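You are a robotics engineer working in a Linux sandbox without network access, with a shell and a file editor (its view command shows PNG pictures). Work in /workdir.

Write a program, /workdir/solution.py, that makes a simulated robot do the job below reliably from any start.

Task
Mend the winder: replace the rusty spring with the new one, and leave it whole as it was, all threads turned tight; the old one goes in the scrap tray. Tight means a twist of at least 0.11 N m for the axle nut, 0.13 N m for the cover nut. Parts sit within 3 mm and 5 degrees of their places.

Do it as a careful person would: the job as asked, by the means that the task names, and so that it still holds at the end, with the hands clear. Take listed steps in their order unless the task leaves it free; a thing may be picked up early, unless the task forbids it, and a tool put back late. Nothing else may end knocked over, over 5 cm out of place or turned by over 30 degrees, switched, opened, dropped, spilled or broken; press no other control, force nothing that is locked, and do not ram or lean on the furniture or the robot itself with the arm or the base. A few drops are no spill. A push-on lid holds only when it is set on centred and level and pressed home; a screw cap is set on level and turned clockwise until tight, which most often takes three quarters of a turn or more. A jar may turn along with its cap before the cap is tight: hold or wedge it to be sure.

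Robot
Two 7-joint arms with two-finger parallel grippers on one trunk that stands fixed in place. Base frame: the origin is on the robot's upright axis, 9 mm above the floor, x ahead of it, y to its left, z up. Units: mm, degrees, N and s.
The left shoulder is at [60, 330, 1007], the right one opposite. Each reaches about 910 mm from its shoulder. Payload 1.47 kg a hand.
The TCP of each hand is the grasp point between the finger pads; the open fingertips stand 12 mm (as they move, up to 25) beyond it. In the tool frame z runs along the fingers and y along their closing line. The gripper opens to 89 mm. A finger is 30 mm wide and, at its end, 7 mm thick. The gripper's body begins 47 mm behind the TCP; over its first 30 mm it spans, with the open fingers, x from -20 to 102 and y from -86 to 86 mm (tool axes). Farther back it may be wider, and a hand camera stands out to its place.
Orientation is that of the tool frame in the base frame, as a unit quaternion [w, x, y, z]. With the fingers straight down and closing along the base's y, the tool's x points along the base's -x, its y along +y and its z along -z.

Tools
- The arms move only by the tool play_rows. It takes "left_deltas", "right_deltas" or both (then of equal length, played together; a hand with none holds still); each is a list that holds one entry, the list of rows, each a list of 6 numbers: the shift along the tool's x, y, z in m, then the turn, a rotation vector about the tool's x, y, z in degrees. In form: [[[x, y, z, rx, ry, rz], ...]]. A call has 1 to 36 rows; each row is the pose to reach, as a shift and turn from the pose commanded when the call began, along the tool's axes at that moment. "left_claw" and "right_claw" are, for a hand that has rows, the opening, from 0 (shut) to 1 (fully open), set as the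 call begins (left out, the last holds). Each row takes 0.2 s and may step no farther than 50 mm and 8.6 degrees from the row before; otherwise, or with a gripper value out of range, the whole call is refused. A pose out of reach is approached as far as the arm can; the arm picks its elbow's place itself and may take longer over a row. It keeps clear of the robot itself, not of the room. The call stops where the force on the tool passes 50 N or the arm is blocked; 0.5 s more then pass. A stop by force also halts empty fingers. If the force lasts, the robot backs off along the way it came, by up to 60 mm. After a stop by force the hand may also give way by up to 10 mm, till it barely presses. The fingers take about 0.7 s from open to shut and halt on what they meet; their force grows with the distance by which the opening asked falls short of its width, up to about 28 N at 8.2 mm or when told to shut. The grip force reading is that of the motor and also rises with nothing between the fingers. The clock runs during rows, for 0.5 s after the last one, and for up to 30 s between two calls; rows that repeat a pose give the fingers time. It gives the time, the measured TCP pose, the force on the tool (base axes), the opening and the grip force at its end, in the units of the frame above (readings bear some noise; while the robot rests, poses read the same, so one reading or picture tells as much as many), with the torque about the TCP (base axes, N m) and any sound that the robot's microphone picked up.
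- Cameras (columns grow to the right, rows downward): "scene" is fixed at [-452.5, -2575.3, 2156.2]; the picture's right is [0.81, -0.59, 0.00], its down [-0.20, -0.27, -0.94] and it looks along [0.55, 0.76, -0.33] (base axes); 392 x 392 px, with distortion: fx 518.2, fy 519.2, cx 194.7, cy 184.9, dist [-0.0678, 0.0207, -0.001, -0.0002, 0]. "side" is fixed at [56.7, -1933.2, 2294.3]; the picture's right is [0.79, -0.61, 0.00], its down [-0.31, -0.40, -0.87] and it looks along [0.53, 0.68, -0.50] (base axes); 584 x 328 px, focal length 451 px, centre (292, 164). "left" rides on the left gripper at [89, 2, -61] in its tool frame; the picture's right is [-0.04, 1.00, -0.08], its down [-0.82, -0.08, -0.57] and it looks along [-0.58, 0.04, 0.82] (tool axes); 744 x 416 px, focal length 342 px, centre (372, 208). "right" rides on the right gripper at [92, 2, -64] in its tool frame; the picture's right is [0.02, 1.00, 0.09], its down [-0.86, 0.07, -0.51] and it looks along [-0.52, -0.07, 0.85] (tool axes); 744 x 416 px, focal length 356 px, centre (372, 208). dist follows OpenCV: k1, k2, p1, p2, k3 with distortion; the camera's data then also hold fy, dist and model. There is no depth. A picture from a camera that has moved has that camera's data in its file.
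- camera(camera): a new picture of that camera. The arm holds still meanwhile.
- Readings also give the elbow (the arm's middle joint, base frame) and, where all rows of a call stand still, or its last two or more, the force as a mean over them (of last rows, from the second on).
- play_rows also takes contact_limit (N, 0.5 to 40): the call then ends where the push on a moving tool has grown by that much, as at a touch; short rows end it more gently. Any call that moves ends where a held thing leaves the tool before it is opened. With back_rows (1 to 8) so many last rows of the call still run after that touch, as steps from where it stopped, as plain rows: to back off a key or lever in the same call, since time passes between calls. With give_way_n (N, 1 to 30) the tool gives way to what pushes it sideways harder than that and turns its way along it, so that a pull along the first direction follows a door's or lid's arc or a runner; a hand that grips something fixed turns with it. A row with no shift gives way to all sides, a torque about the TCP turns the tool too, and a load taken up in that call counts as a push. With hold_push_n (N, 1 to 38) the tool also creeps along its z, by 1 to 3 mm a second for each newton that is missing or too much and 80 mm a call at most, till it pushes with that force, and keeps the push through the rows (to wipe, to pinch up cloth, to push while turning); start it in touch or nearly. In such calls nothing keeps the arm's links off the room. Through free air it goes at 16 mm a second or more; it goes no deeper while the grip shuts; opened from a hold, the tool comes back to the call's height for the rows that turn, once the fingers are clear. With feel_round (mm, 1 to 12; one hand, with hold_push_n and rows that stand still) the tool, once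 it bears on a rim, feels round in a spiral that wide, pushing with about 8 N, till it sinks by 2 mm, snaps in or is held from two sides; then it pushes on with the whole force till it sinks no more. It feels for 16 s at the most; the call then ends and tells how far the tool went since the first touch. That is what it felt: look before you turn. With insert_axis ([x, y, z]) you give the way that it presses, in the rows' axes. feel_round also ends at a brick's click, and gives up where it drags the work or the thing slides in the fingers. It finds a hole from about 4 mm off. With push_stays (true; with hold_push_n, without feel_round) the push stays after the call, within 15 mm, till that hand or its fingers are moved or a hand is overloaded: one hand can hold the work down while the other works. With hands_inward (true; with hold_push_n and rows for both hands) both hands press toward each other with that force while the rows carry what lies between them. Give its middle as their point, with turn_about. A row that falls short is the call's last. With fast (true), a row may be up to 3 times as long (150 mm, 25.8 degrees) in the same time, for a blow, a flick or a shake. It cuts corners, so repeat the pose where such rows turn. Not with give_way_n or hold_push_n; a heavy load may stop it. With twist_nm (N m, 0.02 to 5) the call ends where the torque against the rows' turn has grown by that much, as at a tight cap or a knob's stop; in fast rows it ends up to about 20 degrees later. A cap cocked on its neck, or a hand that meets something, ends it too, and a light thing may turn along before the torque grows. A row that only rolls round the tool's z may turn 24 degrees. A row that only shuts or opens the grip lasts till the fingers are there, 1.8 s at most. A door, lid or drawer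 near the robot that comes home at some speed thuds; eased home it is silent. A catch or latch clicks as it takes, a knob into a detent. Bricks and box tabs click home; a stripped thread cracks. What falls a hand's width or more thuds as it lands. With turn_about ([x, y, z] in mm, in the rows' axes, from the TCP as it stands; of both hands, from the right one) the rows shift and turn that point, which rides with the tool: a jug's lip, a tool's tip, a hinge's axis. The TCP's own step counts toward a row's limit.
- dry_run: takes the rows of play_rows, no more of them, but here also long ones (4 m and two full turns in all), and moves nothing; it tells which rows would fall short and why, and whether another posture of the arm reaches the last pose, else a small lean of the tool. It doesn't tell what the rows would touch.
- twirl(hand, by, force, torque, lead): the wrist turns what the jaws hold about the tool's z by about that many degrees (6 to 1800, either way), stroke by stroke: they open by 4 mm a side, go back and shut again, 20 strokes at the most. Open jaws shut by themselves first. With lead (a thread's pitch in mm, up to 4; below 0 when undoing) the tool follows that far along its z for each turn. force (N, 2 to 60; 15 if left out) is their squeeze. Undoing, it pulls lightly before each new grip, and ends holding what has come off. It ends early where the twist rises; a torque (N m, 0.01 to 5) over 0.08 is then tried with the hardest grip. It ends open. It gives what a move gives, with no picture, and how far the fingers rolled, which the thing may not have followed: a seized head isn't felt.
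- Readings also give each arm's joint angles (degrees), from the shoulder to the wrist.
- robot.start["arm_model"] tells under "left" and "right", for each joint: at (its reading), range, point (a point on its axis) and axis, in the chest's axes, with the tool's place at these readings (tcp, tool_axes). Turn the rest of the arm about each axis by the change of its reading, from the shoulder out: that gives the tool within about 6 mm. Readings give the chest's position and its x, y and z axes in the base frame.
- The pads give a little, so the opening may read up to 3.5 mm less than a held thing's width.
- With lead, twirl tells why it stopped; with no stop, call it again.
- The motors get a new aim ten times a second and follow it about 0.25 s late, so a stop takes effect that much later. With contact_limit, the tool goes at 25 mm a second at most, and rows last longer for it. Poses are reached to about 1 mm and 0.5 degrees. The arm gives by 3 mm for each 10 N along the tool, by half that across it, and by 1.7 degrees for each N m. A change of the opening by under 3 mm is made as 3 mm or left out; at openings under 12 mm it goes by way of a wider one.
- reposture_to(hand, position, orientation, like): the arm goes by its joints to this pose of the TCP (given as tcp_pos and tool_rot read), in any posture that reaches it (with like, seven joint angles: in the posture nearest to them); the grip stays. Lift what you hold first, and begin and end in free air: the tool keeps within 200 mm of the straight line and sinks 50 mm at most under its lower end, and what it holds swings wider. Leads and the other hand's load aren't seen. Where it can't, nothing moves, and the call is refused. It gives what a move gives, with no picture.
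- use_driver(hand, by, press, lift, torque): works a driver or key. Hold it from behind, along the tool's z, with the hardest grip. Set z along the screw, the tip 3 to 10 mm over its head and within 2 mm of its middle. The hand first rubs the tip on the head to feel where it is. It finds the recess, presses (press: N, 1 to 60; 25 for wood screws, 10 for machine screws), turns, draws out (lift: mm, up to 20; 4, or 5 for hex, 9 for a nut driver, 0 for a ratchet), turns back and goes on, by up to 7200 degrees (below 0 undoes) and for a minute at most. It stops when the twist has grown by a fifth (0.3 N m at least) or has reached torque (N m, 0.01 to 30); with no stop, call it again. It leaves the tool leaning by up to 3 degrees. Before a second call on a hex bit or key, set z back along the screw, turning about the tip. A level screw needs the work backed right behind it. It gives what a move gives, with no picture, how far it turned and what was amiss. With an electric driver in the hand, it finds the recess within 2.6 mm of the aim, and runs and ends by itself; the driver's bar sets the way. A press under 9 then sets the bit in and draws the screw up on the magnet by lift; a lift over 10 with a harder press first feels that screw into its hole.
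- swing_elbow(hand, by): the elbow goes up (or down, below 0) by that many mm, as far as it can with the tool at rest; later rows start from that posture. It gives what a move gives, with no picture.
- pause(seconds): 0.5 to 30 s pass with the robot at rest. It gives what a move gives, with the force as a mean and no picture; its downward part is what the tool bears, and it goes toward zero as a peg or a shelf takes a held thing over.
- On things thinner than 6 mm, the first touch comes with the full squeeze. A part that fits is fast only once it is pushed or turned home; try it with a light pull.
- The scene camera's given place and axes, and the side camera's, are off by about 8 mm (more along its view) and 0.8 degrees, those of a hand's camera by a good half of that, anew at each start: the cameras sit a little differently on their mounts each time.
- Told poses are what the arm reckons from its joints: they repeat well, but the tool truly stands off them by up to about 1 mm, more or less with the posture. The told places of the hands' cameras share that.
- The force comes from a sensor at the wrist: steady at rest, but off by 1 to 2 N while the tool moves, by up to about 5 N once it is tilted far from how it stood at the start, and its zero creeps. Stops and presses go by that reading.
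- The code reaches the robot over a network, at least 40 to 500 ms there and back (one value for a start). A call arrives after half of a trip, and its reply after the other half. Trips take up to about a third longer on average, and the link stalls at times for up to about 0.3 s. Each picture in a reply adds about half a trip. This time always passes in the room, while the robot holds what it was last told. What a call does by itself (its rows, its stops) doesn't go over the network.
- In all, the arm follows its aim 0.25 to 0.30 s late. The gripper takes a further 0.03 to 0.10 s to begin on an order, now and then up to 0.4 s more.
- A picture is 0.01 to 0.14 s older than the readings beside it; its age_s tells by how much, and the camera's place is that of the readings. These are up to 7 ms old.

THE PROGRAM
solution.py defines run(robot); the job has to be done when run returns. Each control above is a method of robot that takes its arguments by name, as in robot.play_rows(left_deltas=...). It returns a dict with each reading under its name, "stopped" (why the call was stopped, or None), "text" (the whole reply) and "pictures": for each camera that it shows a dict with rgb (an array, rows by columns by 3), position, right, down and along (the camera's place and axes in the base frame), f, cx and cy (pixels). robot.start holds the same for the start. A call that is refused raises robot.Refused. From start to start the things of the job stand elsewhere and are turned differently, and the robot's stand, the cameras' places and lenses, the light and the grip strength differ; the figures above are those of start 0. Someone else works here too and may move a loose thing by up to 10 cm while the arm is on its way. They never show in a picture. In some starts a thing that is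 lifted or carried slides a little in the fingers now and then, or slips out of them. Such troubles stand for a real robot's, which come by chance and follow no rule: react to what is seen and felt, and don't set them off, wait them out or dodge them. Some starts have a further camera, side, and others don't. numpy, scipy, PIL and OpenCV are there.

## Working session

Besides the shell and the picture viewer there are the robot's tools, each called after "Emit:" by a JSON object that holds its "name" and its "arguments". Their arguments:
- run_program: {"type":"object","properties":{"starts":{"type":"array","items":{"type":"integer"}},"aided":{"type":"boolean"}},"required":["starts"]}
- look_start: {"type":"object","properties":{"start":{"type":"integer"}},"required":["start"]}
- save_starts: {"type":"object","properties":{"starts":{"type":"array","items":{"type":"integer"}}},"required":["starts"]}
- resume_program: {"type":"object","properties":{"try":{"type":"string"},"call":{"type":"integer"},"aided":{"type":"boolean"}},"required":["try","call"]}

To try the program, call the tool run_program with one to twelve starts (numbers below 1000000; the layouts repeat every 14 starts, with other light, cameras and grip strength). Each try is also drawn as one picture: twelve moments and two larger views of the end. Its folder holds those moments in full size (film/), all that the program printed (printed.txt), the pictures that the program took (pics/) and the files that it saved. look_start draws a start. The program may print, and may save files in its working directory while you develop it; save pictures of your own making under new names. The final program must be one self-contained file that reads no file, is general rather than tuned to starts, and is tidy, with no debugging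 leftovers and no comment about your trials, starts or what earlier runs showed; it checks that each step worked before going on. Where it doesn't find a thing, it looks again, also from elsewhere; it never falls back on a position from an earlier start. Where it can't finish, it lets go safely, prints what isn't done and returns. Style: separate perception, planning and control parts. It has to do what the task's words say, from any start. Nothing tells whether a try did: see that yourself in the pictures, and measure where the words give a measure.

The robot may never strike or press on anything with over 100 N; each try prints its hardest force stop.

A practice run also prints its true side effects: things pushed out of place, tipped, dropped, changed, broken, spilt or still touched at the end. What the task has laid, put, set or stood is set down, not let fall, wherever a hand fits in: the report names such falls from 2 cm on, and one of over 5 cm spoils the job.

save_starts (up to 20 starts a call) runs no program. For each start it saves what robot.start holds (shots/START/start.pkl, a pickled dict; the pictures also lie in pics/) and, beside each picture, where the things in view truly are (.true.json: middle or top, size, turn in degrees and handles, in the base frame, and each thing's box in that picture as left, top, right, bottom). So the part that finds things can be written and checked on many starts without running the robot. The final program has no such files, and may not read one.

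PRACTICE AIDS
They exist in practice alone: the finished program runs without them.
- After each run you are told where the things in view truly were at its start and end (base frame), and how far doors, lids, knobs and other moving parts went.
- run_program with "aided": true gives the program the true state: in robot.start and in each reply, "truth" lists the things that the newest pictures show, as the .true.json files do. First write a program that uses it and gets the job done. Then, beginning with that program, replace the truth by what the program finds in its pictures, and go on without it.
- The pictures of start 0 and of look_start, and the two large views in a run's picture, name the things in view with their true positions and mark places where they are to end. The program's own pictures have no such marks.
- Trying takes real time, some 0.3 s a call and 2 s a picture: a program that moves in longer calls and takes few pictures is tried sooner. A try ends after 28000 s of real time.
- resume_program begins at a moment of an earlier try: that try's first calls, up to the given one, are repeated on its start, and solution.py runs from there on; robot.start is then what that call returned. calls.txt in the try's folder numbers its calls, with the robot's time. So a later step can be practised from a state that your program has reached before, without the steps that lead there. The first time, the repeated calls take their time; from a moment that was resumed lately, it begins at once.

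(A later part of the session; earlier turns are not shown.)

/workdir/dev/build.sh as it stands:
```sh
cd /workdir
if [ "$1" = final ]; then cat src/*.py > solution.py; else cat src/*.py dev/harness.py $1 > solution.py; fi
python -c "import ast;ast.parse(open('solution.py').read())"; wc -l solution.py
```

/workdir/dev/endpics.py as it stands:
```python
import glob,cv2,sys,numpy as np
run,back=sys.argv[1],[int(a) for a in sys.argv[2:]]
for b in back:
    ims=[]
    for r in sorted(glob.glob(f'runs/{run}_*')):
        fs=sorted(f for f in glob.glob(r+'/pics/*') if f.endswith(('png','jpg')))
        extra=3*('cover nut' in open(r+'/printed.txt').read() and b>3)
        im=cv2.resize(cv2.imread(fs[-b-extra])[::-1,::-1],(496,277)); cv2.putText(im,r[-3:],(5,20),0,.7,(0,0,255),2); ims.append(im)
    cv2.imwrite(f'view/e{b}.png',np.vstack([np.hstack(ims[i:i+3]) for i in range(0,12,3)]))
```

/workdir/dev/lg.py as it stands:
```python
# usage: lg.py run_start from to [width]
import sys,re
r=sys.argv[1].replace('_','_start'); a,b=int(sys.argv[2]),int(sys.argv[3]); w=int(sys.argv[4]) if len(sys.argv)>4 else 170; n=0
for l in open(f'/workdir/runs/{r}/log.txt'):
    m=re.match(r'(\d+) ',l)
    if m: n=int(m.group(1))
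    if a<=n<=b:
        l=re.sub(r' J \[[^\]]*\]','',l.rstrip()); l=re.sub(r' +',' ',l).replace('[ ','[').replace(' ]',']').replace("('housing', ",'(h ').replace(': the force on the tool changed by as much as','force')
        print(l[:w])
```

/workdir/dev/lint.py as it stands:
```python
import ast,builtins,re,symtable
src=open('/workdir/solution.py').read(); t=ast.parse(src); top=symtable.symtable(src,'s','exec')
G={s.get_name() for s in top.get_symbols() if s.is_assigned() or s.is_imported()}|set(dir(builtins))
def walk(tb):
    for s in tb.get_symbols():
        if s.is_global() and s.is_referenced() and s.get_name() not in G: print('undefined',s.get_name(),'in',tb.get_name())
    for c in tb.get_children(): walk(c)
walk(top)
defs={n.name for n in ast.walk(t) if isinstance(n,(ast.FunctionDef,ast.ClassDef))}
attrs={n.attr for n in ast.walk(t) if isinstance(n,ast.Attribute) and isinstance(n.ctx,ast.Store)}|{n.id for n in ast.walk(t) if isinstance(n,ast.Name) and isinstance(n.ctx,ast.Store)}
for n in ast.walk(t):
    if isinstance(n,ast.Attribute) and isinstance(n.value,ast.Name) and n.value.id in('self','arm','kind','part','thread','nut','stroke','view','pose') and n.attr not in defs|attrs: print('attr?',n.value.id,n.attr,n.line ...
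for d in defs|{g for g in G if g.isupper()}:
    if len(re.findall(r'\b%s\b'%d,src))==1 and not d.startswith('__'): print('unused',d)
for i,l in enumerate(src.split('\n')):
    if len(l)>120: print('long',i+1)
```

```bash
cd /workdir && python dev/lg.py 076_8001 400 420 130; echo ...; python dev/lg.py 076_8001 520 560 130
```

```text
400 t767 L move<go<put_on [754.5 -90.9 828.] y-31.4 l39.5 g18.3 F [-0.5 -0.3 -0.1] Tz0.08
401 PIC v014 check_hold<put_on<install (h [714.0, -37.0, 767.0], -85.0, 0)
 = held cover nut [761.9 -94.2 797.7] y-36.8 l0.4 true [761. -95. 798.] y-145 tilt 0 ERR [0.9 0.8 -0.3]
 = expected cover nut [761.8 -94.3 797.2] y-36.8 l0.4 true [761. -95. 798.] y-145 tilt 0 ERR [0.8 0.7 -0.8]
 = winder winder housing [713.1 -14.5 741.1] y-84.9 l0.0 true [712.1 -15.1 742.] y-85 tilt 0 ERR [1. 0.6 -0.9]
402 t768 L move<put_on<install [754.7 -90.8 823.6] y-31.4 l39.5 g18.3 F [-0.3 -0.4 -0.1] Tz0.06
403 t769 L move<put_on<install [754.7 -90.5 821.4] y-31.1 l40.4 g18.3 F [-0.3 -0.2 -0.3] Tz0.06
404 t787 L press<put_on<install [754.3 -89.2 814.8] y-32.0 l40.7 g18.3 F [-0.6 -0.9 3.9] Tz0.07 the left tool went since the first
405 t789 L grip<stand_off<put_on [754.3 -89.2 815.] y-32.0 l40.7 g41.5 F [-0.5 -0.4 0.2] Tz0.08
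406 t790 L stand_off<put_on<install [754.6 -88.1 816.] y-32.1 l40.0 g41.5 F [-0.6 -0.2 -0.1] Tz0.05
407 t791 L move<screw<put_on [754.5 -89.4 811.4] y-31.3 l40.4 g41.5 F [-0.5 -0.1 -0.1] Tz0.05
408 t793 L swing<screw<put_on [753.6 -96.1 810.4] y8.9 l40.1 g26.7 F [-0.2 -0.2 -0.4] Tz0.03
409 t796 L swing<screw<put_on [758.7 -87.2 810.2] y-71.3 l40.5 g18.9 F [-0.2 -3.2 0.2] Tz0.11
410 t797 L grip<screw<put_on [759.3 -86.1 810.1] y-71.3 l40.5 g26.7 F [-0.6 -0.8 0.2] Tz0.10
411 t799 L swing<screw<put_on [753.7 -94.8 810.5] y9.1 l39.9 g26.7 F [-0.2 0.1 -0.3] Tz0.02
412 t801 L swing<screw<put_on [755.4 -89.1 810.] y-42.6 l40.3 g19.5 F [0.6 -0.3 0.7] Tz0.11 STOP 5 : the torque grew by the amount
413 t802 L grip<screw<put_on [755.2 -89.2 810.1] y-42.8 l40.3 g26.4 F [-0.4 -0.2 -0.] Tz0.08
414 t803 L swing<tighten<screw [757.1 -87.3 810.2] y-58.2 l40.1 g26.4 F [-0.5 -0.2 0.1] Tz0.08
415 t804 L move<tighten<screw [756.4 -88.1 811.7] y-58.5 l39.7 g26.4 F [-0.7 -0.6 0.] Tz0.12
416 t805 L swing<tighten<screw [755.1 -89.5 810.8] y-31.3 l39.7 g26.4 F [-0.3 -0.1 -0.2] Tz0.06
417 t806 L move<tighten<screw [753.9 -90.8 810.7] y-31.4 l39.6 g26.4 F [-0.7 -0.2 -0.1] Tz0.07
418 t807 L swing<tighten<screw [752.8 -93.4 810.1] y-4.3 l40.0 g26.4 F [-0.5 0. -0.2] Tz0.03
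419 t808 L move<tighten<screw [753. -93.5 810.5] y-4.3 l40.0 g26.4 F [-0.6 0.1 -0.2] Tz0.01
420 t810 L grip<close_on<tighten [752.9 -93.5 810.5] y-4.3 l40.0 g26.4 F [-0.5 -0. -0.2] Tz0.02
...
520 t951 L grip<close_on<tighten [754.1 -96.9 811.5] y-3.8 l40.2 g18.3 F [1.3 -6.3 0.3] Tz0.03
521 t952 L relieve<close_on<tighten [754.1 -96.9 811.5] y-3.8 l40.2 g18.3 F [1.6 -7. 0.3] Tz0.04
522 t953 L relieve<close_on<tighten [754.1 -97. 811.2] y-3.9 l40.1 g18.3 F [0.5 -6.2 0.3] Tz0.01
523 t954 L relieve<close_on<tighten [754.1 -97. 811.2] y-3.8 l40.0 g18.3 F [0.5 -6.1 0.2] Tz0.03
524 t956 L relieve<close_on<tighten [754.2 -96.9 810.9] y-4.1 l40.0 g18.3 F [-2.5 -4. 0.5] Tz0.02
525 t957 L tighten<screw<put_on [754.1 -96.9 810.9] y-6.6 l40.2 g18.3 F [0.3 -5.2 0.1] Tz0.04
526 t958 L tighten<screw<put_on [754.1 -96.8 810.9] y-9.6 l40.2 g18.3 F [0.8 -6.5 0.7] Tz0.02
527 t960 L relieve<tighten<screw [754.2 -97.1 810.4] y-9.9 l40.0 g18.3 F [-1.5 -4.7 0.9] Tz0.01
528 t961 L tighten<screw<put_on [754.2 -97.1 810.4] y-12.9 l40.2 g18.3 F [-0.7 -5.7 0.4] Tz0.07
529 t962 L tighten<screw<put_on [754.1 -96.8 810.9] y-15.8 l40.3 g18.3 F [0.9 -6.4 0.8] Tz0.06
530 t964 L relieve<tighten<screw [754.2 -97. 810.4] y-15.9 l40.2 g18.3 F [-1.3 -4.5 0.9] Tz0.02
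531 t965 L tighten<screw<put_on [754.4 -97. 809.9] y-19.1 l40.2 g18.3 F [0.1 -6. 0.6] Tz0.05
532 t966 L tighten<screw<put_on [754.4 -97. 809.9] y-21.8 l40.3 g18.3 F [1. -6.9 0.3] Tz0.04
533 t967 L relieve<tighten<screw [754.5 -96.9 809.9] y-21.9 l40.2 g18.3 F [-1.4 -5.5 0.4] Tz0.07
534 t969 L tighten<screw<put_on [754.5 -96.9 809.9] y-24.9 l40.2 g18.3 F [-1.1 -5.8 0.7] Tz0.05
535 t970 L tighten<screw<put_on [754.4 -96.7 810.2] y-27.8 l40.4 g18.3 F [0.9 -6.9 0.4] Tz0.05
536 t971 L relieve<tighten<screw [754.4 -96.9 809.8] y-27.9 l40.3 g18.3 F [-1.1 -5.6 1.1] Tz0.05
537 t972 L tighten<screw<put_on [754.4 -96.9 809.8] y-31.1 l40.3 g18.3 F [-1.2 -5.8 0.8] Tz0.04
538 t974 L tighten<screw<put_on [754.4 -96.9 809.7] y-33.8 l40.2 g18.3 F [-1.1 -5.8 0.8] Tz0.05
539 t975 L tighten<screw<put_on [754.4 -96.9 809.7] y-36.9 l40.2 g18.3 F [-1.2 -6. 1.] Tz0.07
540 t976 L relieve<tighten<screw [754.4 -96.9 809.7] y-36.8 l40.2 g18.3 F [-0.9 -5.7 1.] Tz0.03
541 t978 L tighten<screw<put_on [754.4 -96.9 809.7] y-39.9 l40.4 g18.3 F [1.4 -7. 0.1] Tz0.05
542 t979 L relieve<tighten<screw [754.4 -96.9 809.7] y-39.8 l40.2 g18.3 F [-0.9 -5.5 0.8] Tz0.05
543 t980 L tighten<screw<put_on [754.4 -96.9 809.7] y-42.8 l40.2 g18.3 F [-0.7 -6.2 0.9] Tz0.04
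544 t982 L relieve<tighten<screw [754.4 -96.9 809.7] y-42.8 l40.2 g18.3 F [-0.5 -6.1 1.] Tz0.06
545 t983 L tighten<screw<put_on [754.4 -96.8 809.6] y-46.1 l40.2 g18.3 F [-0.9 -5.9 1.4] Tz0.08
546 t984 L tighten<screw<put_on [754.3 -96.9 809.6] y-48.8 l40.2 g18.3 F [1.6 -7. 0.2] Tz0.08
547 t985 L relieve<tighten<screw [754.4 -96.9 809.6] y-48.8 l40.2 g18.3 F [-0.4 -5.4 0.9] Tz0.07
548 t987 L tighten<screw<put_on [754.4 -96.8 809.6] y-52.1 l40.2 g18.3 F [-0.7 -5.7 1.3] Tz0.09
549 t988 L tighten<screw<put_on [754.4 -96.8 809.6] y-55.1 l40.2 g18.3 F [-0.9 -6. 1.7] Tz0.10
550 t989 L tighten<screw<put_on [754.3 -96.8 809.6] y-58.1 l40.3 g18.3 F [0.2 -6.9 1.2] Tz0.08
551 t990 L relieve<tighten<screw [754.3 -96.8 809.5] y-58.1 l40.2 g18.3 F [0.1 -6.1 1.1] Tz0.06
552 t993 L swing<screw<put_on [760.1 -99.4 810.3] y8.9 l40.1 g27.3 F [-0.2 -0.1 -0.1] Tz0.03
553 t995 L swing<screw<put_on [759.2 -99.1 810.1] y-6.1 l40.4 g19.5 F [-1.5 0. 0.2] Tz0.04 STOP 4 : the torque grew by the amount 
554 t996 L grip<screw<put_on [759.5 -98.4 810.2] y-6.1 l40.4 g26.7 F [-0.2 -0.3 -0.3] Tz0.03
555 t998 L swing<tighten<screw [756.2 -96.1 810.3] y-58.0 l40.7 g27.6 F [-2.5 -2.9 1.3] Tz0.11
556 t999 L move<tighten<screw [754.4 -91.8 809.5] y-58.0 l40.0 g27.9 F [-2.9 -6.3 -0.1] Tz0.08
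557 t1000 L slide<move<tighten [753.3 -90.7 809.6] y-57.7 l40.0 g27.3 F [-1.1 -1.9 1.2] Tz0.04 STOP 2 force was asked; the comman
!! While trying to fit the cover nut: a move fell short.
558 t1001 L grip<free_hand<_free [752.7 -89.1 809.] y-58.4 l40.0 g36.3 F [-0.5 -0.3 0.5] Tz0.06
559 t1003 L slide<free_hand<_free [752.8 -89.2 834.1] y-58.4 l40.0 g36.3 F [-0.4 0. 0.1] Tz0.06
560 t1005 L move<go<view_of [674.4 -30.3 950.9] y-29.2 l20.2 g88.7 F [-0.2 0.1 -0.2] Tz0.02
```

```bash
cd /workdir && sh dev/build.sh final && python dev/lint.py; diff dev/solution_v5.py solution.py; cp solution.py dev/solution_v6.py; rm -rf dev/src_v6; cp -r src dev/src_v6; md5sum solution.py; df -h . | tail -1
```

```text
2096 solution.py
804c804,826
<     pose = best_of([fit(0, 0)], 0.75, 0.06) or best_of([fit(*shift) for shift in shifts], 0.55, 0.06, near=guess.p)
---
>     pose = best_of([fit(0, 0)], 0.75, 0.03) or best_of([fit(*shift) for shift in shifts], 0.55, 0.06, near=guess.p)
>     return pose and pose.raised(-lift)
> 
> 
> def search_winder(view, last, closed):
>     """The pose of the winder, which may have been pushed and turned a good way from its last one, or None."""
>     view = view.without_fingers()
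>     rim, lift = (COVER_RIM, 16) if closed else (HOUSING_RIM, 0)
>     top = TopView(view, last.p + UP * (rim[0, 2] + lift), 260, 1)
>     edges = grain(top.colours, 30) * top.seen[..., None]
> 
>     def match(yaw, half=115):
>         turn = rotation(UP * yaw)
>         x, y, _ = np.round(turn @ rim[:, :3].T).astype(int) + half
>         out_x, out_y, _ = turn @ rim[:, 6:9].T
>         pattern = np.zeros((2 * half + 1, 2 * half + 1, 2), np.float32)
>         pattern[y, x] = np.c_[out_x ** 2 - out_y ** 2, 2 * out_x * out_y]
>         _, score, _, (column, row) = cv2.minMaxLoc(cv2.matchTemplate(edges, pattern, cv2.TM_CCORR))
>         return score, Pose(top.points[row + half, column + half], turn).raised(-rim[0, 2])
> 
>     matches = sorted((match(last.yaw + turn) for turn in range(-25, 26)), key=lambda one: -one[0])
>     pose = best_of([fit_pose([view], COVER_TOP if closed else rim, guess, (2, 2, 0, 0, 0, 1.5))
>                     for _, guess in matches[:4]], 0.7, 0.5)
826a849,854
>     def move(self, push):
>         """Redraws the map for a board that has been shifted and turned."""
>         cells = ((push.inverse() @ self.points - self.points[0, 0])[..., :2] / self.CELL).astype(np.float32)
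>         self.bare, self.wood = (cv2.remap(layer.astype(np.uint8), cells, None, cv2.INTER_NEAREST) > 0
>                                 for layer in (self.bare, self.wood))
> 
1345c1373
<         for _ in range(self.TRIES):
---
>         for count in range(self.TRIES):
1346a1375,1376
>                 if count and parts:
>                     self.follow_board()
1383,1384c1413,1416
<             hanging = arm.aim.p[2] - arm.part.kind.solid(arm.aim @ arm.hold)[:, 2].min()
<             radius = max(arm.part.kind.radius, arm.part.kind.width / 2 + 15)
---
>             kind = arm.part.kind
>             sag = 2 + 0.12 * kind.radius  # the part may slide and tip in the fingers
>             hanging = arm.aim.p[2] - kind.solid(arm.aim @ arm.hold)[:, 2].min() + sag
>             radius = max(kind.radius, kind.width / 2 + 15)
1448c1480
<             view = self.view_of(self.winder.p + (-70, side, 0), 340, arm)
---
>             view = self.view_of(self.winder.p + (-70, side, 0), 340, arm) or views[-1]
1563a1596,1608
> 
>     def follow_board(self):
>         """Looks whether the board has been pushed away; all that lies on it has then gone along."""
>         board = copy.deepcopy(self.board)
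>         view = self.view_of(self.winder @ (MIDDLE, 0, 0), 300, self.main)
>         pose = view and search_winder(view, self.winder.at_height(self.level), self.closed)
>         if pose is None or (apart(pose.p, self.winder.p) < 12 and abs(wrapped(pose.yaw - self.winder.yaw)) < 4):
>             return
>         push = (pose @ self.winder.inverse()).at_height(0)
>         board.move(push)
>         self.board, self.winder, self.tray, self.bumps = board, pose, push @ self.tray, []
>         for part in self.parts:
>             part.pose = push @ part.pose
74f64864f3d4220395624f750ef7bdc0  solution.py
/dev/vda        252G  9.3G   72G  12% /
```

Emit:
{"name": "run_program", "arguments": {"starts": [9001,9002,9003,9004,9005,9006,9007,9008,9009,9010,9011,9012]}}

```text
start 9001: the program ran to its end; ended at 983 s after 524 calls; force stops 0; side effects: none; picture: runs/077_start9001/film.png
truly, at the start (base frame, mm): new spring middle [662.0, -58.0, 746.0], turned 169.0 degrees; winder cover middle [715.0, 73.0, 778.0], turned -93.0 degrees; cover nut middle [677.0, 137.0, 786.0], turned -109.0 degrees; cover nut middle [753.0, 9.0, 787.0], turned -128.0 degrees; winder scrap top [713.0, -182.0, 744.0], turned 50.0 degrees; winder work board middle [675.0, 75.0, 737.0], turned -93.0 degrees; winder housing middle [715.0, 73.0, 765.0], turned -93.0 degrees
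truly, at the end (base frame, mm): new spring middle [716.0, 95.0, 750.0], turned 169.0 degrees; winder cover middle [715.0, 74.0, 778.0], turned -93.0 degrees; cover nut middle [678.0, 137.0, 785.0], turned 9.0 degrees; cover nut middle [753.0, 9.0, 785.0], turned 100.0 degrees; rusty spring middle [715.0, -183.0, 750.0], turned -44.0 degrees; winder scrap top [713.0, -183.0, 744.0], turned 50.0 degrees; scrap tray middle [713.0, -183.0, 752.0], turned 50.0 degrees; winder work board middle [675.0, 75.0, 737.0], turned -93.0 degrees; winder housing middle [715.0, 73.0, 765.0], turned -93.0 degrees
While trying to lay the rusty spring in the scrap tray: the rusty spring is not to be seen where it was.
The winder is mended and the rusty spring is in the scrap tray.

start 9002: the program ran to its end; ended at 1132 s after 506 calls; force stops 0; side effects: none; picture: runs/077_start9002/film.png
truly, at the start (base frame, mm): new spring middle [815.0, -34.0, 742.0], turned -58.0 degrees; winder cover middle [734.0, 125.0, 773.0], turned -88.0 degrees; cover nut middle [691.0, 186.0, 781.0], turned -88.0 degrees; cover nut middle [776.0, 64.0, 781.0], turned 180.0 degrees; winder scrap top [733.0, -119.0, 740.0], turned 111.0 degrees; scrap tray middle [733.0, -119.0, 748.0], turned 111.0 degrees; winder work board middle [694.0, 124.0, 733.0], turned -88.0 degrees; winder housing middle [734.0, 125.0, 761.0], turned -88.0 degrees
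truly, at the end (base frame, mm): new spring middle [733.0, 148.0, 746.0], turned -44.0 degrees; winder cover middle [732.0, 126.0, 773.0], turned -89.0 degrees; cover nut middle [775.0, 64.0, 781.0], turned 43.0 degrees; rusty spring middle [733.0, -120.0, 746.0], turned -68.0 degrees; winder scrap top [733.0, -120.0, 740.0], turned 111.0 degrees; winder work board middle [693.0, 124.0, 733.0], turned -88.0 degrees; winder housing middle [733.0, 125.0, 761.0], turned -89.0 degrees; scrap tray middle [733.0, -120.0, 748.0], turned 111.0 degrees
The winder is mended and the rusty spring is in the scrap tray.

start 9003: the program ran to its end; ended at 1221 s after 540 calls; force stops 0; side effects: none; picture: runs/077_start9003/film.png
truly, at the start (base frame, mm): new spring middle [654.0, -68.0, 758.0], turned -44.0 degrees; winder cover middle [730.0, 93.0, 789.0], turned -88.0 degrees; cover nut middle [687.0, 154.0, 797.0], turned -88.0 degrees; cover nut middle [773.0, 33.0, 797.0], turned -88.0 degrees; winder scrap top [719.0, -175.0, 756.0], turned -83.0 degrees; scrap tray middle [719.0, -175.0, 764.0], turned -83.0 degrees
truly, at the end (base frame, mm): new spring middle [729.0, 116.0, 762.0], turned -44.0 degrees; winder cover middle [729.0, 94.0, 789.0], turned -88.0 degrees; cover nut middle [687.0, 154.0, 797.0], turned -45.0 degrees; cover nut middle [773.0, 33.0, 797.0], turned -153.0 degrees; rusty spring middle [719.0, -176.0, 762.0], turned -84.0 degrees; winder scrap top [719.0, -176.0, 756.0], turned -83.0 degrees; scrap tray middle [719.0, -176.0, 764.0], turned -83.0 degrees; winder work board middle [690.0, 92.0, 749.0], turned -88.0 degrees; winder housing middle [730.0, 94.0, 777.0], turned -88.0 degrees
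The winder is mended and the rusty spring is in the scrap tray.

start 9004: the program ran to its end; ended at 1111 s after 540 calls; force stops 0; side effects: none; picture: runs/077_start9004/film.png
truly, at the start (base frame, mm): new spring middle [705.0, -38.0, 753.0], turned 76.0 degrees; winder cover middle [726.0, 116.0, 785.0], turned -89.0 degrees; cover nut middle [683.0, 177.0, 792.0], turned -89.0 degrees; cover nut middle [768.0, 55.0, 794.0], turned 174.0 degrees; winder scrap top [705.0, -140.0, 751.0], turned 7.0 degrees; winder work board middle [685.0, 115.0, 744.0], turned -89.0 degrees; winder housing middle [726.0, 116.0, 773.0], turned -89.0 degrees; scrap tray middle [705.0, -140.0, 759.0], turned 7.0 degrees
truly, at the end (base frame, mm): new spring middle [724.0, 138.0, 757.0], turned 73.0 degrees; winder cover middle [724.0, 116.0, 785.0], turned -89.0 degrees; cover nut middle [683.0, 177.0, 792.0], turned -42.0 degrees; cover nut middle [767.0, 55.0, 792.0], turned -6.0 degrees; rusty spring middle [705.0, -139.0, 757.0], turned -82.0 degrees; winder scrap top [705.0, -140.0, 751.0], turned 7.0 degrees; scrap tray middle [705.0, -140.0, 759.0], turned 7.0 degrees; winder work board middle [685.0, 115.0, 744.0], turned -89.0 degrees; winder housing middle [725.0, 116.0, 773.0], turned -89.0 degrees
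While trying to take off the rusty spring: the rusty spring slipped out.
While trying to fit the new spring: the new spring slipped out.
The winder is mended and the rusty spring is in the scrap tray.

start 9005: the program ran to its end; ended at 947 s after 482 calls; force stops 0; side effects: none; picture: runs/077_start9005/film.png
truly, at the start (base frame, mm): new spring middle [640.0, 1.0, 759.0], turned 97.0 degrees; winder cover middle [736.0, 146.0, 791.0], turned -92.0 degrees; cover nut middle [697.0, 209.0, 799.0], turned 32.0 degrees; cover nut middle [774.0, 82.0, 799.0], turned 173.0 degrees; winder scrap top [819.0, -114.0, 757.0], turned 152.0 degrees; winder work board middle [696.0, 147.0, 750.0], turned -92.0 degrees
truly, at the end (base frame, mm): new spring middle [737.0, 168.0, 763.0], turned 97.0 degrees; winder cover middle [735.0, 146.0, 790.0], turned -92.0 degrees; rusty spring middle [819.0, -115.0, 763.0], turned -118.0 degrees; winder scrap top [819.0, -115.0, 757.0], turned 152.0 degrees; winder work board middle [696.0, 147.0, 750.0], turned -92.0 degrees; winder housing middle [735.0, 146.0, 778.0], turned -92.0 degrees; scrap tray middle [819.0, -115.0, 765.0], turned 152.0 degrees
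The winder is mended and the rusty spring is in the scrap tray.

start 9006: the program ran to its end; ended at 985 s after 524 calls; force stops 0; side effects: none; picture: runs/077_start9006/film.png
truly, at the start (base frame, mm): new spring middle [821.0, -20.0, 747.0], turned -89.0 degrees; winder cover middle [720.0, 97.0, 779.0], turned -90.0 degrees; cover nut middle [679.0, 159.0, 786.0], turned -90.0 degrees; cover nut middle [761.0, 35.0, 788.0], turned -132.0 degrees; winder scrap top [692.0, -150.0, 745.0], turned -98.0 degrees; scrap tray middle [692.0, -150.0, 753.0], turned -98.0 degrees; winder work board middle [680.0, 97.0, 738.0], turned -90.0 degrees; winder housing middle [720.0, 97.0, 766.0], turned -90.0 degrees
truly, at the end (base frame, mm): new spring middle [721.0, 119.0, 751.0], turned -108.0 degrees; winder cover middle [719.0, 98.0, 779.0], turned -91.0 degrees; cover nut middle [680.0, 160.0, 786.0], turned -45.0 degrees; cover nut middle [761.0, 35.0, 786.0], turned 127.0 degrees; rusty spring middle [694.0, -150.0, 751.0], turned -98.0 degrees; winder scrap top [692.0, -150.0, 745.0], turned -98.0 degrees; scrap tray middle [692.0, -150.0, 753.0], turned -98.0 degrees; winder work board middle [680.0, 97.0, 738.0], turned -90.0 degrees; winder housing middle [720.0, 97.0, 766.0], turned -91.0 degrees; shutter winder leaflet middle [968.0, 132.0, 859.0], turned -93.0 degrees
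The winder is mended and the rusty spring is in the scrap tray.

start 9007: the program ran to its end; ended at 1013 s after 512 calls; force stops 0; side effects: none; picture: runs/077_start9007/film.png
truly, at the start (base frame, mm): new spring middle [610.0, 52.0, 757.0], turned 119.0 degrees; winder cover middle [730.0, 124.0, 788.0], turned -86.0 degrees; cover nut middle [685.0, 183.0, 796.0], turned -86.0 degrees; cover nut middle [775.0, 65.0, 797.0], turned -151.0 degrees; winder scrap top [750.0, -109.0, 755.0], turned 134.0 degrees; winder work board middle [690.0, 121.0, 748.0], turned -86.0 degrees; winder housing middle [730.0, 124.0, 776.0], turned -86.0 degrees; scrap tray middle [750.0, -109.0, 763.0], turned 134.0 degrees
truly, at the end (base frame, mm): new spring middle [729.0, 145.0, 761.0], turned 119.0 degrees; winder cover middle [729.0, 122.0, 788.0], turned -87.0 degrees; cover nut middle [775.0, 64.0, 796.0], turned 22.0 degrees; rusty spring middle [751.0, -109.0, 761.0], turned -52.0 degrees; winder scrap top [750.0, -109.0, 755.0], turned 134.0 degrees; winder work board middle [690.0, 121.0, 748.0], turned -86.0 degrees; winder housing middle [730.0, 123.0, 776.0], turned -87.0 degrees; scrap tray middle [750.0, -109.0, 763.0], turned 134.0 degrees
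The winder is mended and the rusty spring is in the scrap tray.

start 9008: the program ran to its end; ended at 1024 s after 498 calls; force stops 0; side effects: none; picture: runs/077_start9008/film.png
truly, at the start (base frame, mm): new spring middle [645.0, 82.0, 744.0], turned 133.0 degrees; winder cover middle [737.0, 119.0, 775.0], turned -87.0 degrees; cover nut middle [692.0, 178.0, 783.0], turned -87.0 degrees; cover nut middle [782.0, 59.0, 784.0], turned -8.0 degrees; winder scrap top [756.0, -132.0, 742.0], turned -88.0 degrees; winder work board middle [697.0, 116.0, 735.0], turned -87.0 degrees; winder housing middle [737.0, 119.0, 763.0], turned -87.0 degrees; scrap tray middle [756.0, -132.0, 750.0], turned -88.0 degrees
truly, at the end (base frame, mm): new spring middle [736.0, 141.0, 748.0], turned 153.0 degrees; winder cover middle [737.0, 120.0, 775.0], turned -87.0 degrees; cover nut middle [693.0, 179.0, 783.0], turned -35.0 degrees; rusty spring middle [756.0, -132.0, 748.0], turned -87.0 degrees; winder scrap top [756.0, -132.0, 742.0], turned -88.0 degrees; winder work board middle [697.0, 116.0, 735.0], turned -87.0 degrees; scrap tray middle [756.0, -132.0, 750.0], turned -88.0 degrees; winder housing middle [737.0, 119.0, 763.0], turned -87.0 degrees
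The winder is mended and the rusty spring is in the scrap tray.

start 9009: the program ran to its end; ended at 1075 s after 537 calls; force stops 0; side effects: none; picture: runs/077_start9009/film.png
truly, at the start (base frame, mm): new spring middle [725.0, -86.0, 748.0], turned 164.0 degrees; winder cover middle [708.0, 66.0, 779.0], turned -83.0 degrees; cover nut middle [660.0, 122.0, 788.0], turned -34.0 degrees; cover nut middle [756.0, 9.0, 787.0], turned -83.0 degrees; winder scrap top [752.0, -179.0, 746.0], turned 12.0 degrees; winder work board middle [669.0, 61.0, 739.0], turned -83.0 degrees; winder housing middle [708.0, 66.0, 767.0], turned -83.0 degrees; scrap tray middle [752.0, -179.0, 754.0], turned 12.0 degrees
truly, at the end (base frame, mm): winder cover middle [708.0, 67.0, 779.0], turned -84.0 degrees; cover nut middle [661.0, 123.0, 787.0], turned 91.0 degrees; cover nut middle [756.0, 9.0, 787.0], turned -100.0 degrees; rusty spring middle [754.0, -178.0, 752.0], turned -76.0 degrees; winder scrap top [752.0, -178.0, 746.0], turned 12.0 degrees; scrap tray middle [752.0, -178.0, 754.0], turned 12.0 degrees; winder housing middle [709.0, 66.0, 767.0], turned -84.0 degrees; winder work board middle [669.0, 61.0, 739.0], turned -83.0 degrees
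The winder is mended and the rusty spring is in the scrap tray.

start 9010: the program ran to its end; ended at 1050 s after 529 calls; force stops 0; side effects: none; picture: runs/077_start9010/film.png
truly, at the start (base frame, mm): new spring middle [766.0, 14.0, 748.0], turned 176.0 degrees; winder cover middle [736.0, 135.0, 780.0], turned -94.0 degrees; cover nut middle [699.0, 200.0, 788.0], turned -58.0 degrees; cover nut middle [773.0, 71.0, 788.0], turned -92.0 degrees; winder scrap top [685.0, -117.0, 746.0], turned 164.0 degrees; scrap tray middle [685.0, -117.0, 754.0], turned 164.0 degrees; winder work board middle [696.0, 138.0, 739.0], turned -94.0 degrees; winder housing middle [736.0, 135.0, 767.0], turned -94.0 degrees
truly, at the end (base frame, mm): new spring middle [737.0, 157.0, 752.0], turned -159.0 degrees; winder cover middle [735.0, 136.0, 780.0], turned -94.0 degrees; cover nut middle [700.0, 200.0, 787.0], turned 76.0 degrees; cover nut middle [773.0, 70.0, 787.0], turned 100.0 degrees; rusty spring middle [685.0, -118.0, 752.0], turned -103.0 degrees; winder scrap top [685.0, -117.0, 746.0], turned 164.0 degrees; scrap tray middle [685.0, -117.0, 754.0], turned 164.0 degrees; winder work board middle [696.0, 138.0, 739.0], turned -94.0 degrees; winder housing middle [736.0, 135.0, 767.0], turned -94.0 degrees
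While trying to lay the rusty spring in the scrap tray: the fingers missed the rusty spring.
The winder is mended and the rusty spring is in the scrap tray.

start 9011: the program ran to its end; ended at 1090 s after 534 calls; force stops 0; side effects: none; picture: runs/077_start9011/film.png
truly, at the start (base frame, mm): new spring middle [624.0, 75.0, 752.0], turned -121.0 degrees; winder cover middle [745.0, 123.0, 784.0], turned -83.0 degrees; cover nut middle [697.0, 180.0, 792.0], turned 61.0 degrees; winder scrap top [744.0, -140.0, 750.0], turned 168.0 degrees; winder work board middle [705.0, 118.0, 743.0], turned -83.0 degrees; scrap tray middle [744.0, -140.0, 758.0], turned 168.0 degrees; winder housing middle [745.0, 123.0, 771.0], turned -83.0 degrees
truly, at the end (base frame, mm): new spring middle [743.0, 146.0, 756.0], turned -71.0 degrees; winder cover middle [744.0, 125.0, 783.0], turned -84.0 degrees; cover nut middle [697.0, 181.0, 791.0], turned 177.0 degrees; cover nut middle [793.0, 67.0, 791.0], turned -109.0 degrees; rusty spring middle [744.0, -139.0, 756.0], turned -104.0 degrees; winder scrap top [744.0, -139.0, 750.0], turned 168.0 degrees; scrap tray middle [744.0, -139.0, 758.0], turned 168.0 degrees; winder work board middle [705.0, 119.0, 743.0], turned -83.0 degrees; winder housing middle [745.0, 124.0, 771.0], turned -84.0 degrees
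While trying to fit the reel: the reel slipped out.
While trying to fit the cover nut: the cover nut is not to be seen where it was.
The winder is mended and the rusty spring is in the scrap tray.

start 9012: the program ran to its end; ended at 986 s after 514 calls; force stops 0; side effects: none; picture: runs/077_start9012/film.png
truly, at the start (base frame, mm): new spring middle [792.0, -5.0, 742.0], turned -175.0 degrees; winder cover middle [728.0, 117.0, 773.0], turned -95.0 degrees; cover nut middle [692.0, 183.0, 781.0], turned 130.0 degrees; cover nut middle [764.0, 52.0, 782.0], turned 47.0 degrees; winder scrap top [678.0, -137.0, 740.0], turned -5.0 degrees; scrap tray middle [678.0, -137.0, 748.0], turned -5.0 degrees; winder work board middle [688.0, 121.0, 733.0], turned -95.0 degrees; winder housing middle [728.0, 117.0, 761.0], turned -95.0 degrees
truly, at the end (base frame, mm): new spring middle [729.0, 140.0, 746.0], turned 179.0 degrees; winder cover middle [727.0, 119.0, 773.0], turned -95.0 degrees; cover nut middle [692.0, 183.0, 781.0], turned -88.0 degrees; cover nut middle [763.0, 53.0, 781.0], turned -102.0 degrees; rusty spring middle [678.0, -138.0, 746.0], turned -96.0 degrees; winder scrap top [678.0, -138.0, 740.0], turned -5.0 degrees; scrap tray middle [678.0, -138.0, 748.0], turned -5.0 degrees; winder work board middle [687.0, 121.0, 733.0], turned -95.0 degrees; winder housing middle [727.0, 118.0, 761.0], turned -95.0 degrees
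The winder is mended and the rusty spring is in the scrap tray.
```

```bash
cd /workdir && python dev/endpics.py 077 2; md5sum solution.py runs/077_start9012/solution.py; grep -n -i -E "open\(|truth|pickle|start [0-9]|trial|debug" solution.py; grep -n "print(" solution.py
```

```text
74f64864f3d4220395624f750ef7bdc0  solution.py
74f64864f3d4220395624f750ef7bdc0  runs/077_start9012/solution.py
1106:def footprint(kind, yaw):
1124:        needed = footprint(each, yaw)
1366:            print(f"Stopping: {failure}.")
1379:                print(f"While trying to {name}: {mishap}.")
1405:            print(f"The {arm.hand} arm did not get back to rest: {mishap}.")
2094:        print("Not done: " + "; ".join(left_undone) + ".")
2096:        print("The winder is mended and the rusty spring is in the scrap tray.")
```

View /workdir/view/e2.png

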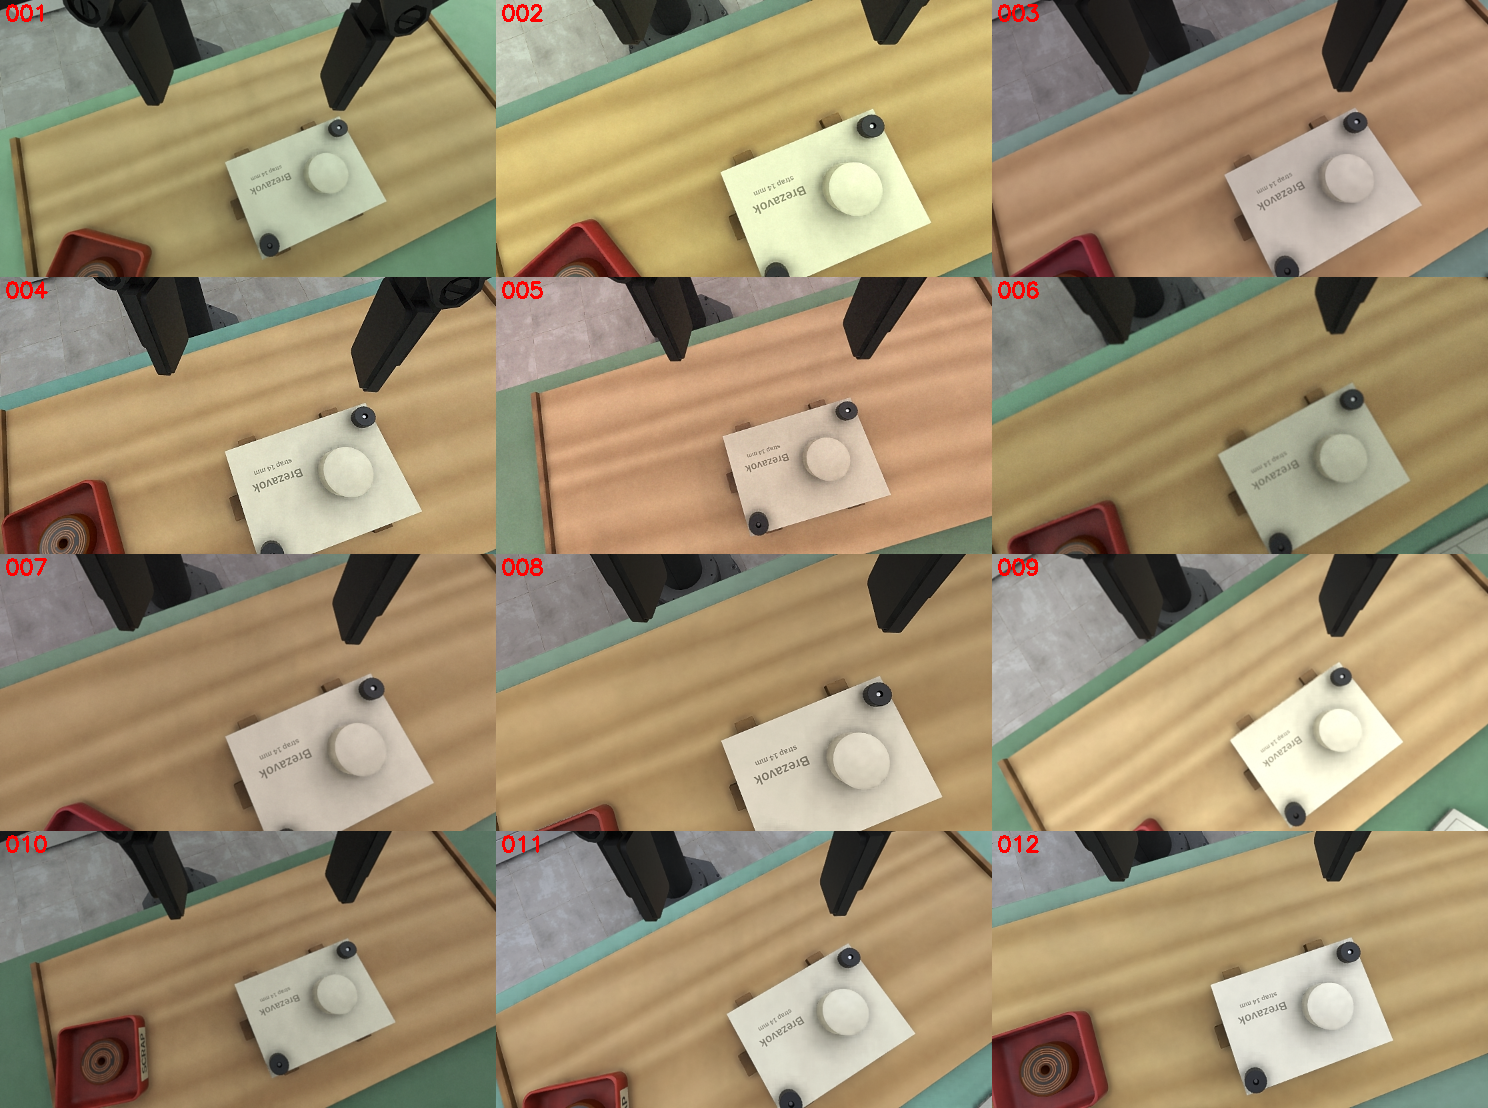

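```bash
cd /workdir && ls runs/077_start9008/pics/*.png | grep -vc /000_; ls runs/077_start9009/pics/*.png | grep -vc /000_; python - <<'E'
import glob,cv2,numpy as np
def pics(s): return [f for f in sorted(glob.glob(f'/workdir/runs/077_start{s}/pics/*.png'),key=lambda f:int(f.split('/')[-1].split('_')[0])) if '/000_' not in f]
a,b=pics(9008),pics(9009)
ims=[cv2.resize(cv2.imread(f)[::-1,::-1],None,fx=.6,fy=.6,interpolation=cv2.INTER_AREA) for f in (a[-6],b[-22],b[-14])]
cv2.imwrite('/workdir/view/a.png',np.hstack(ims))
E
```

```text
51
53
```

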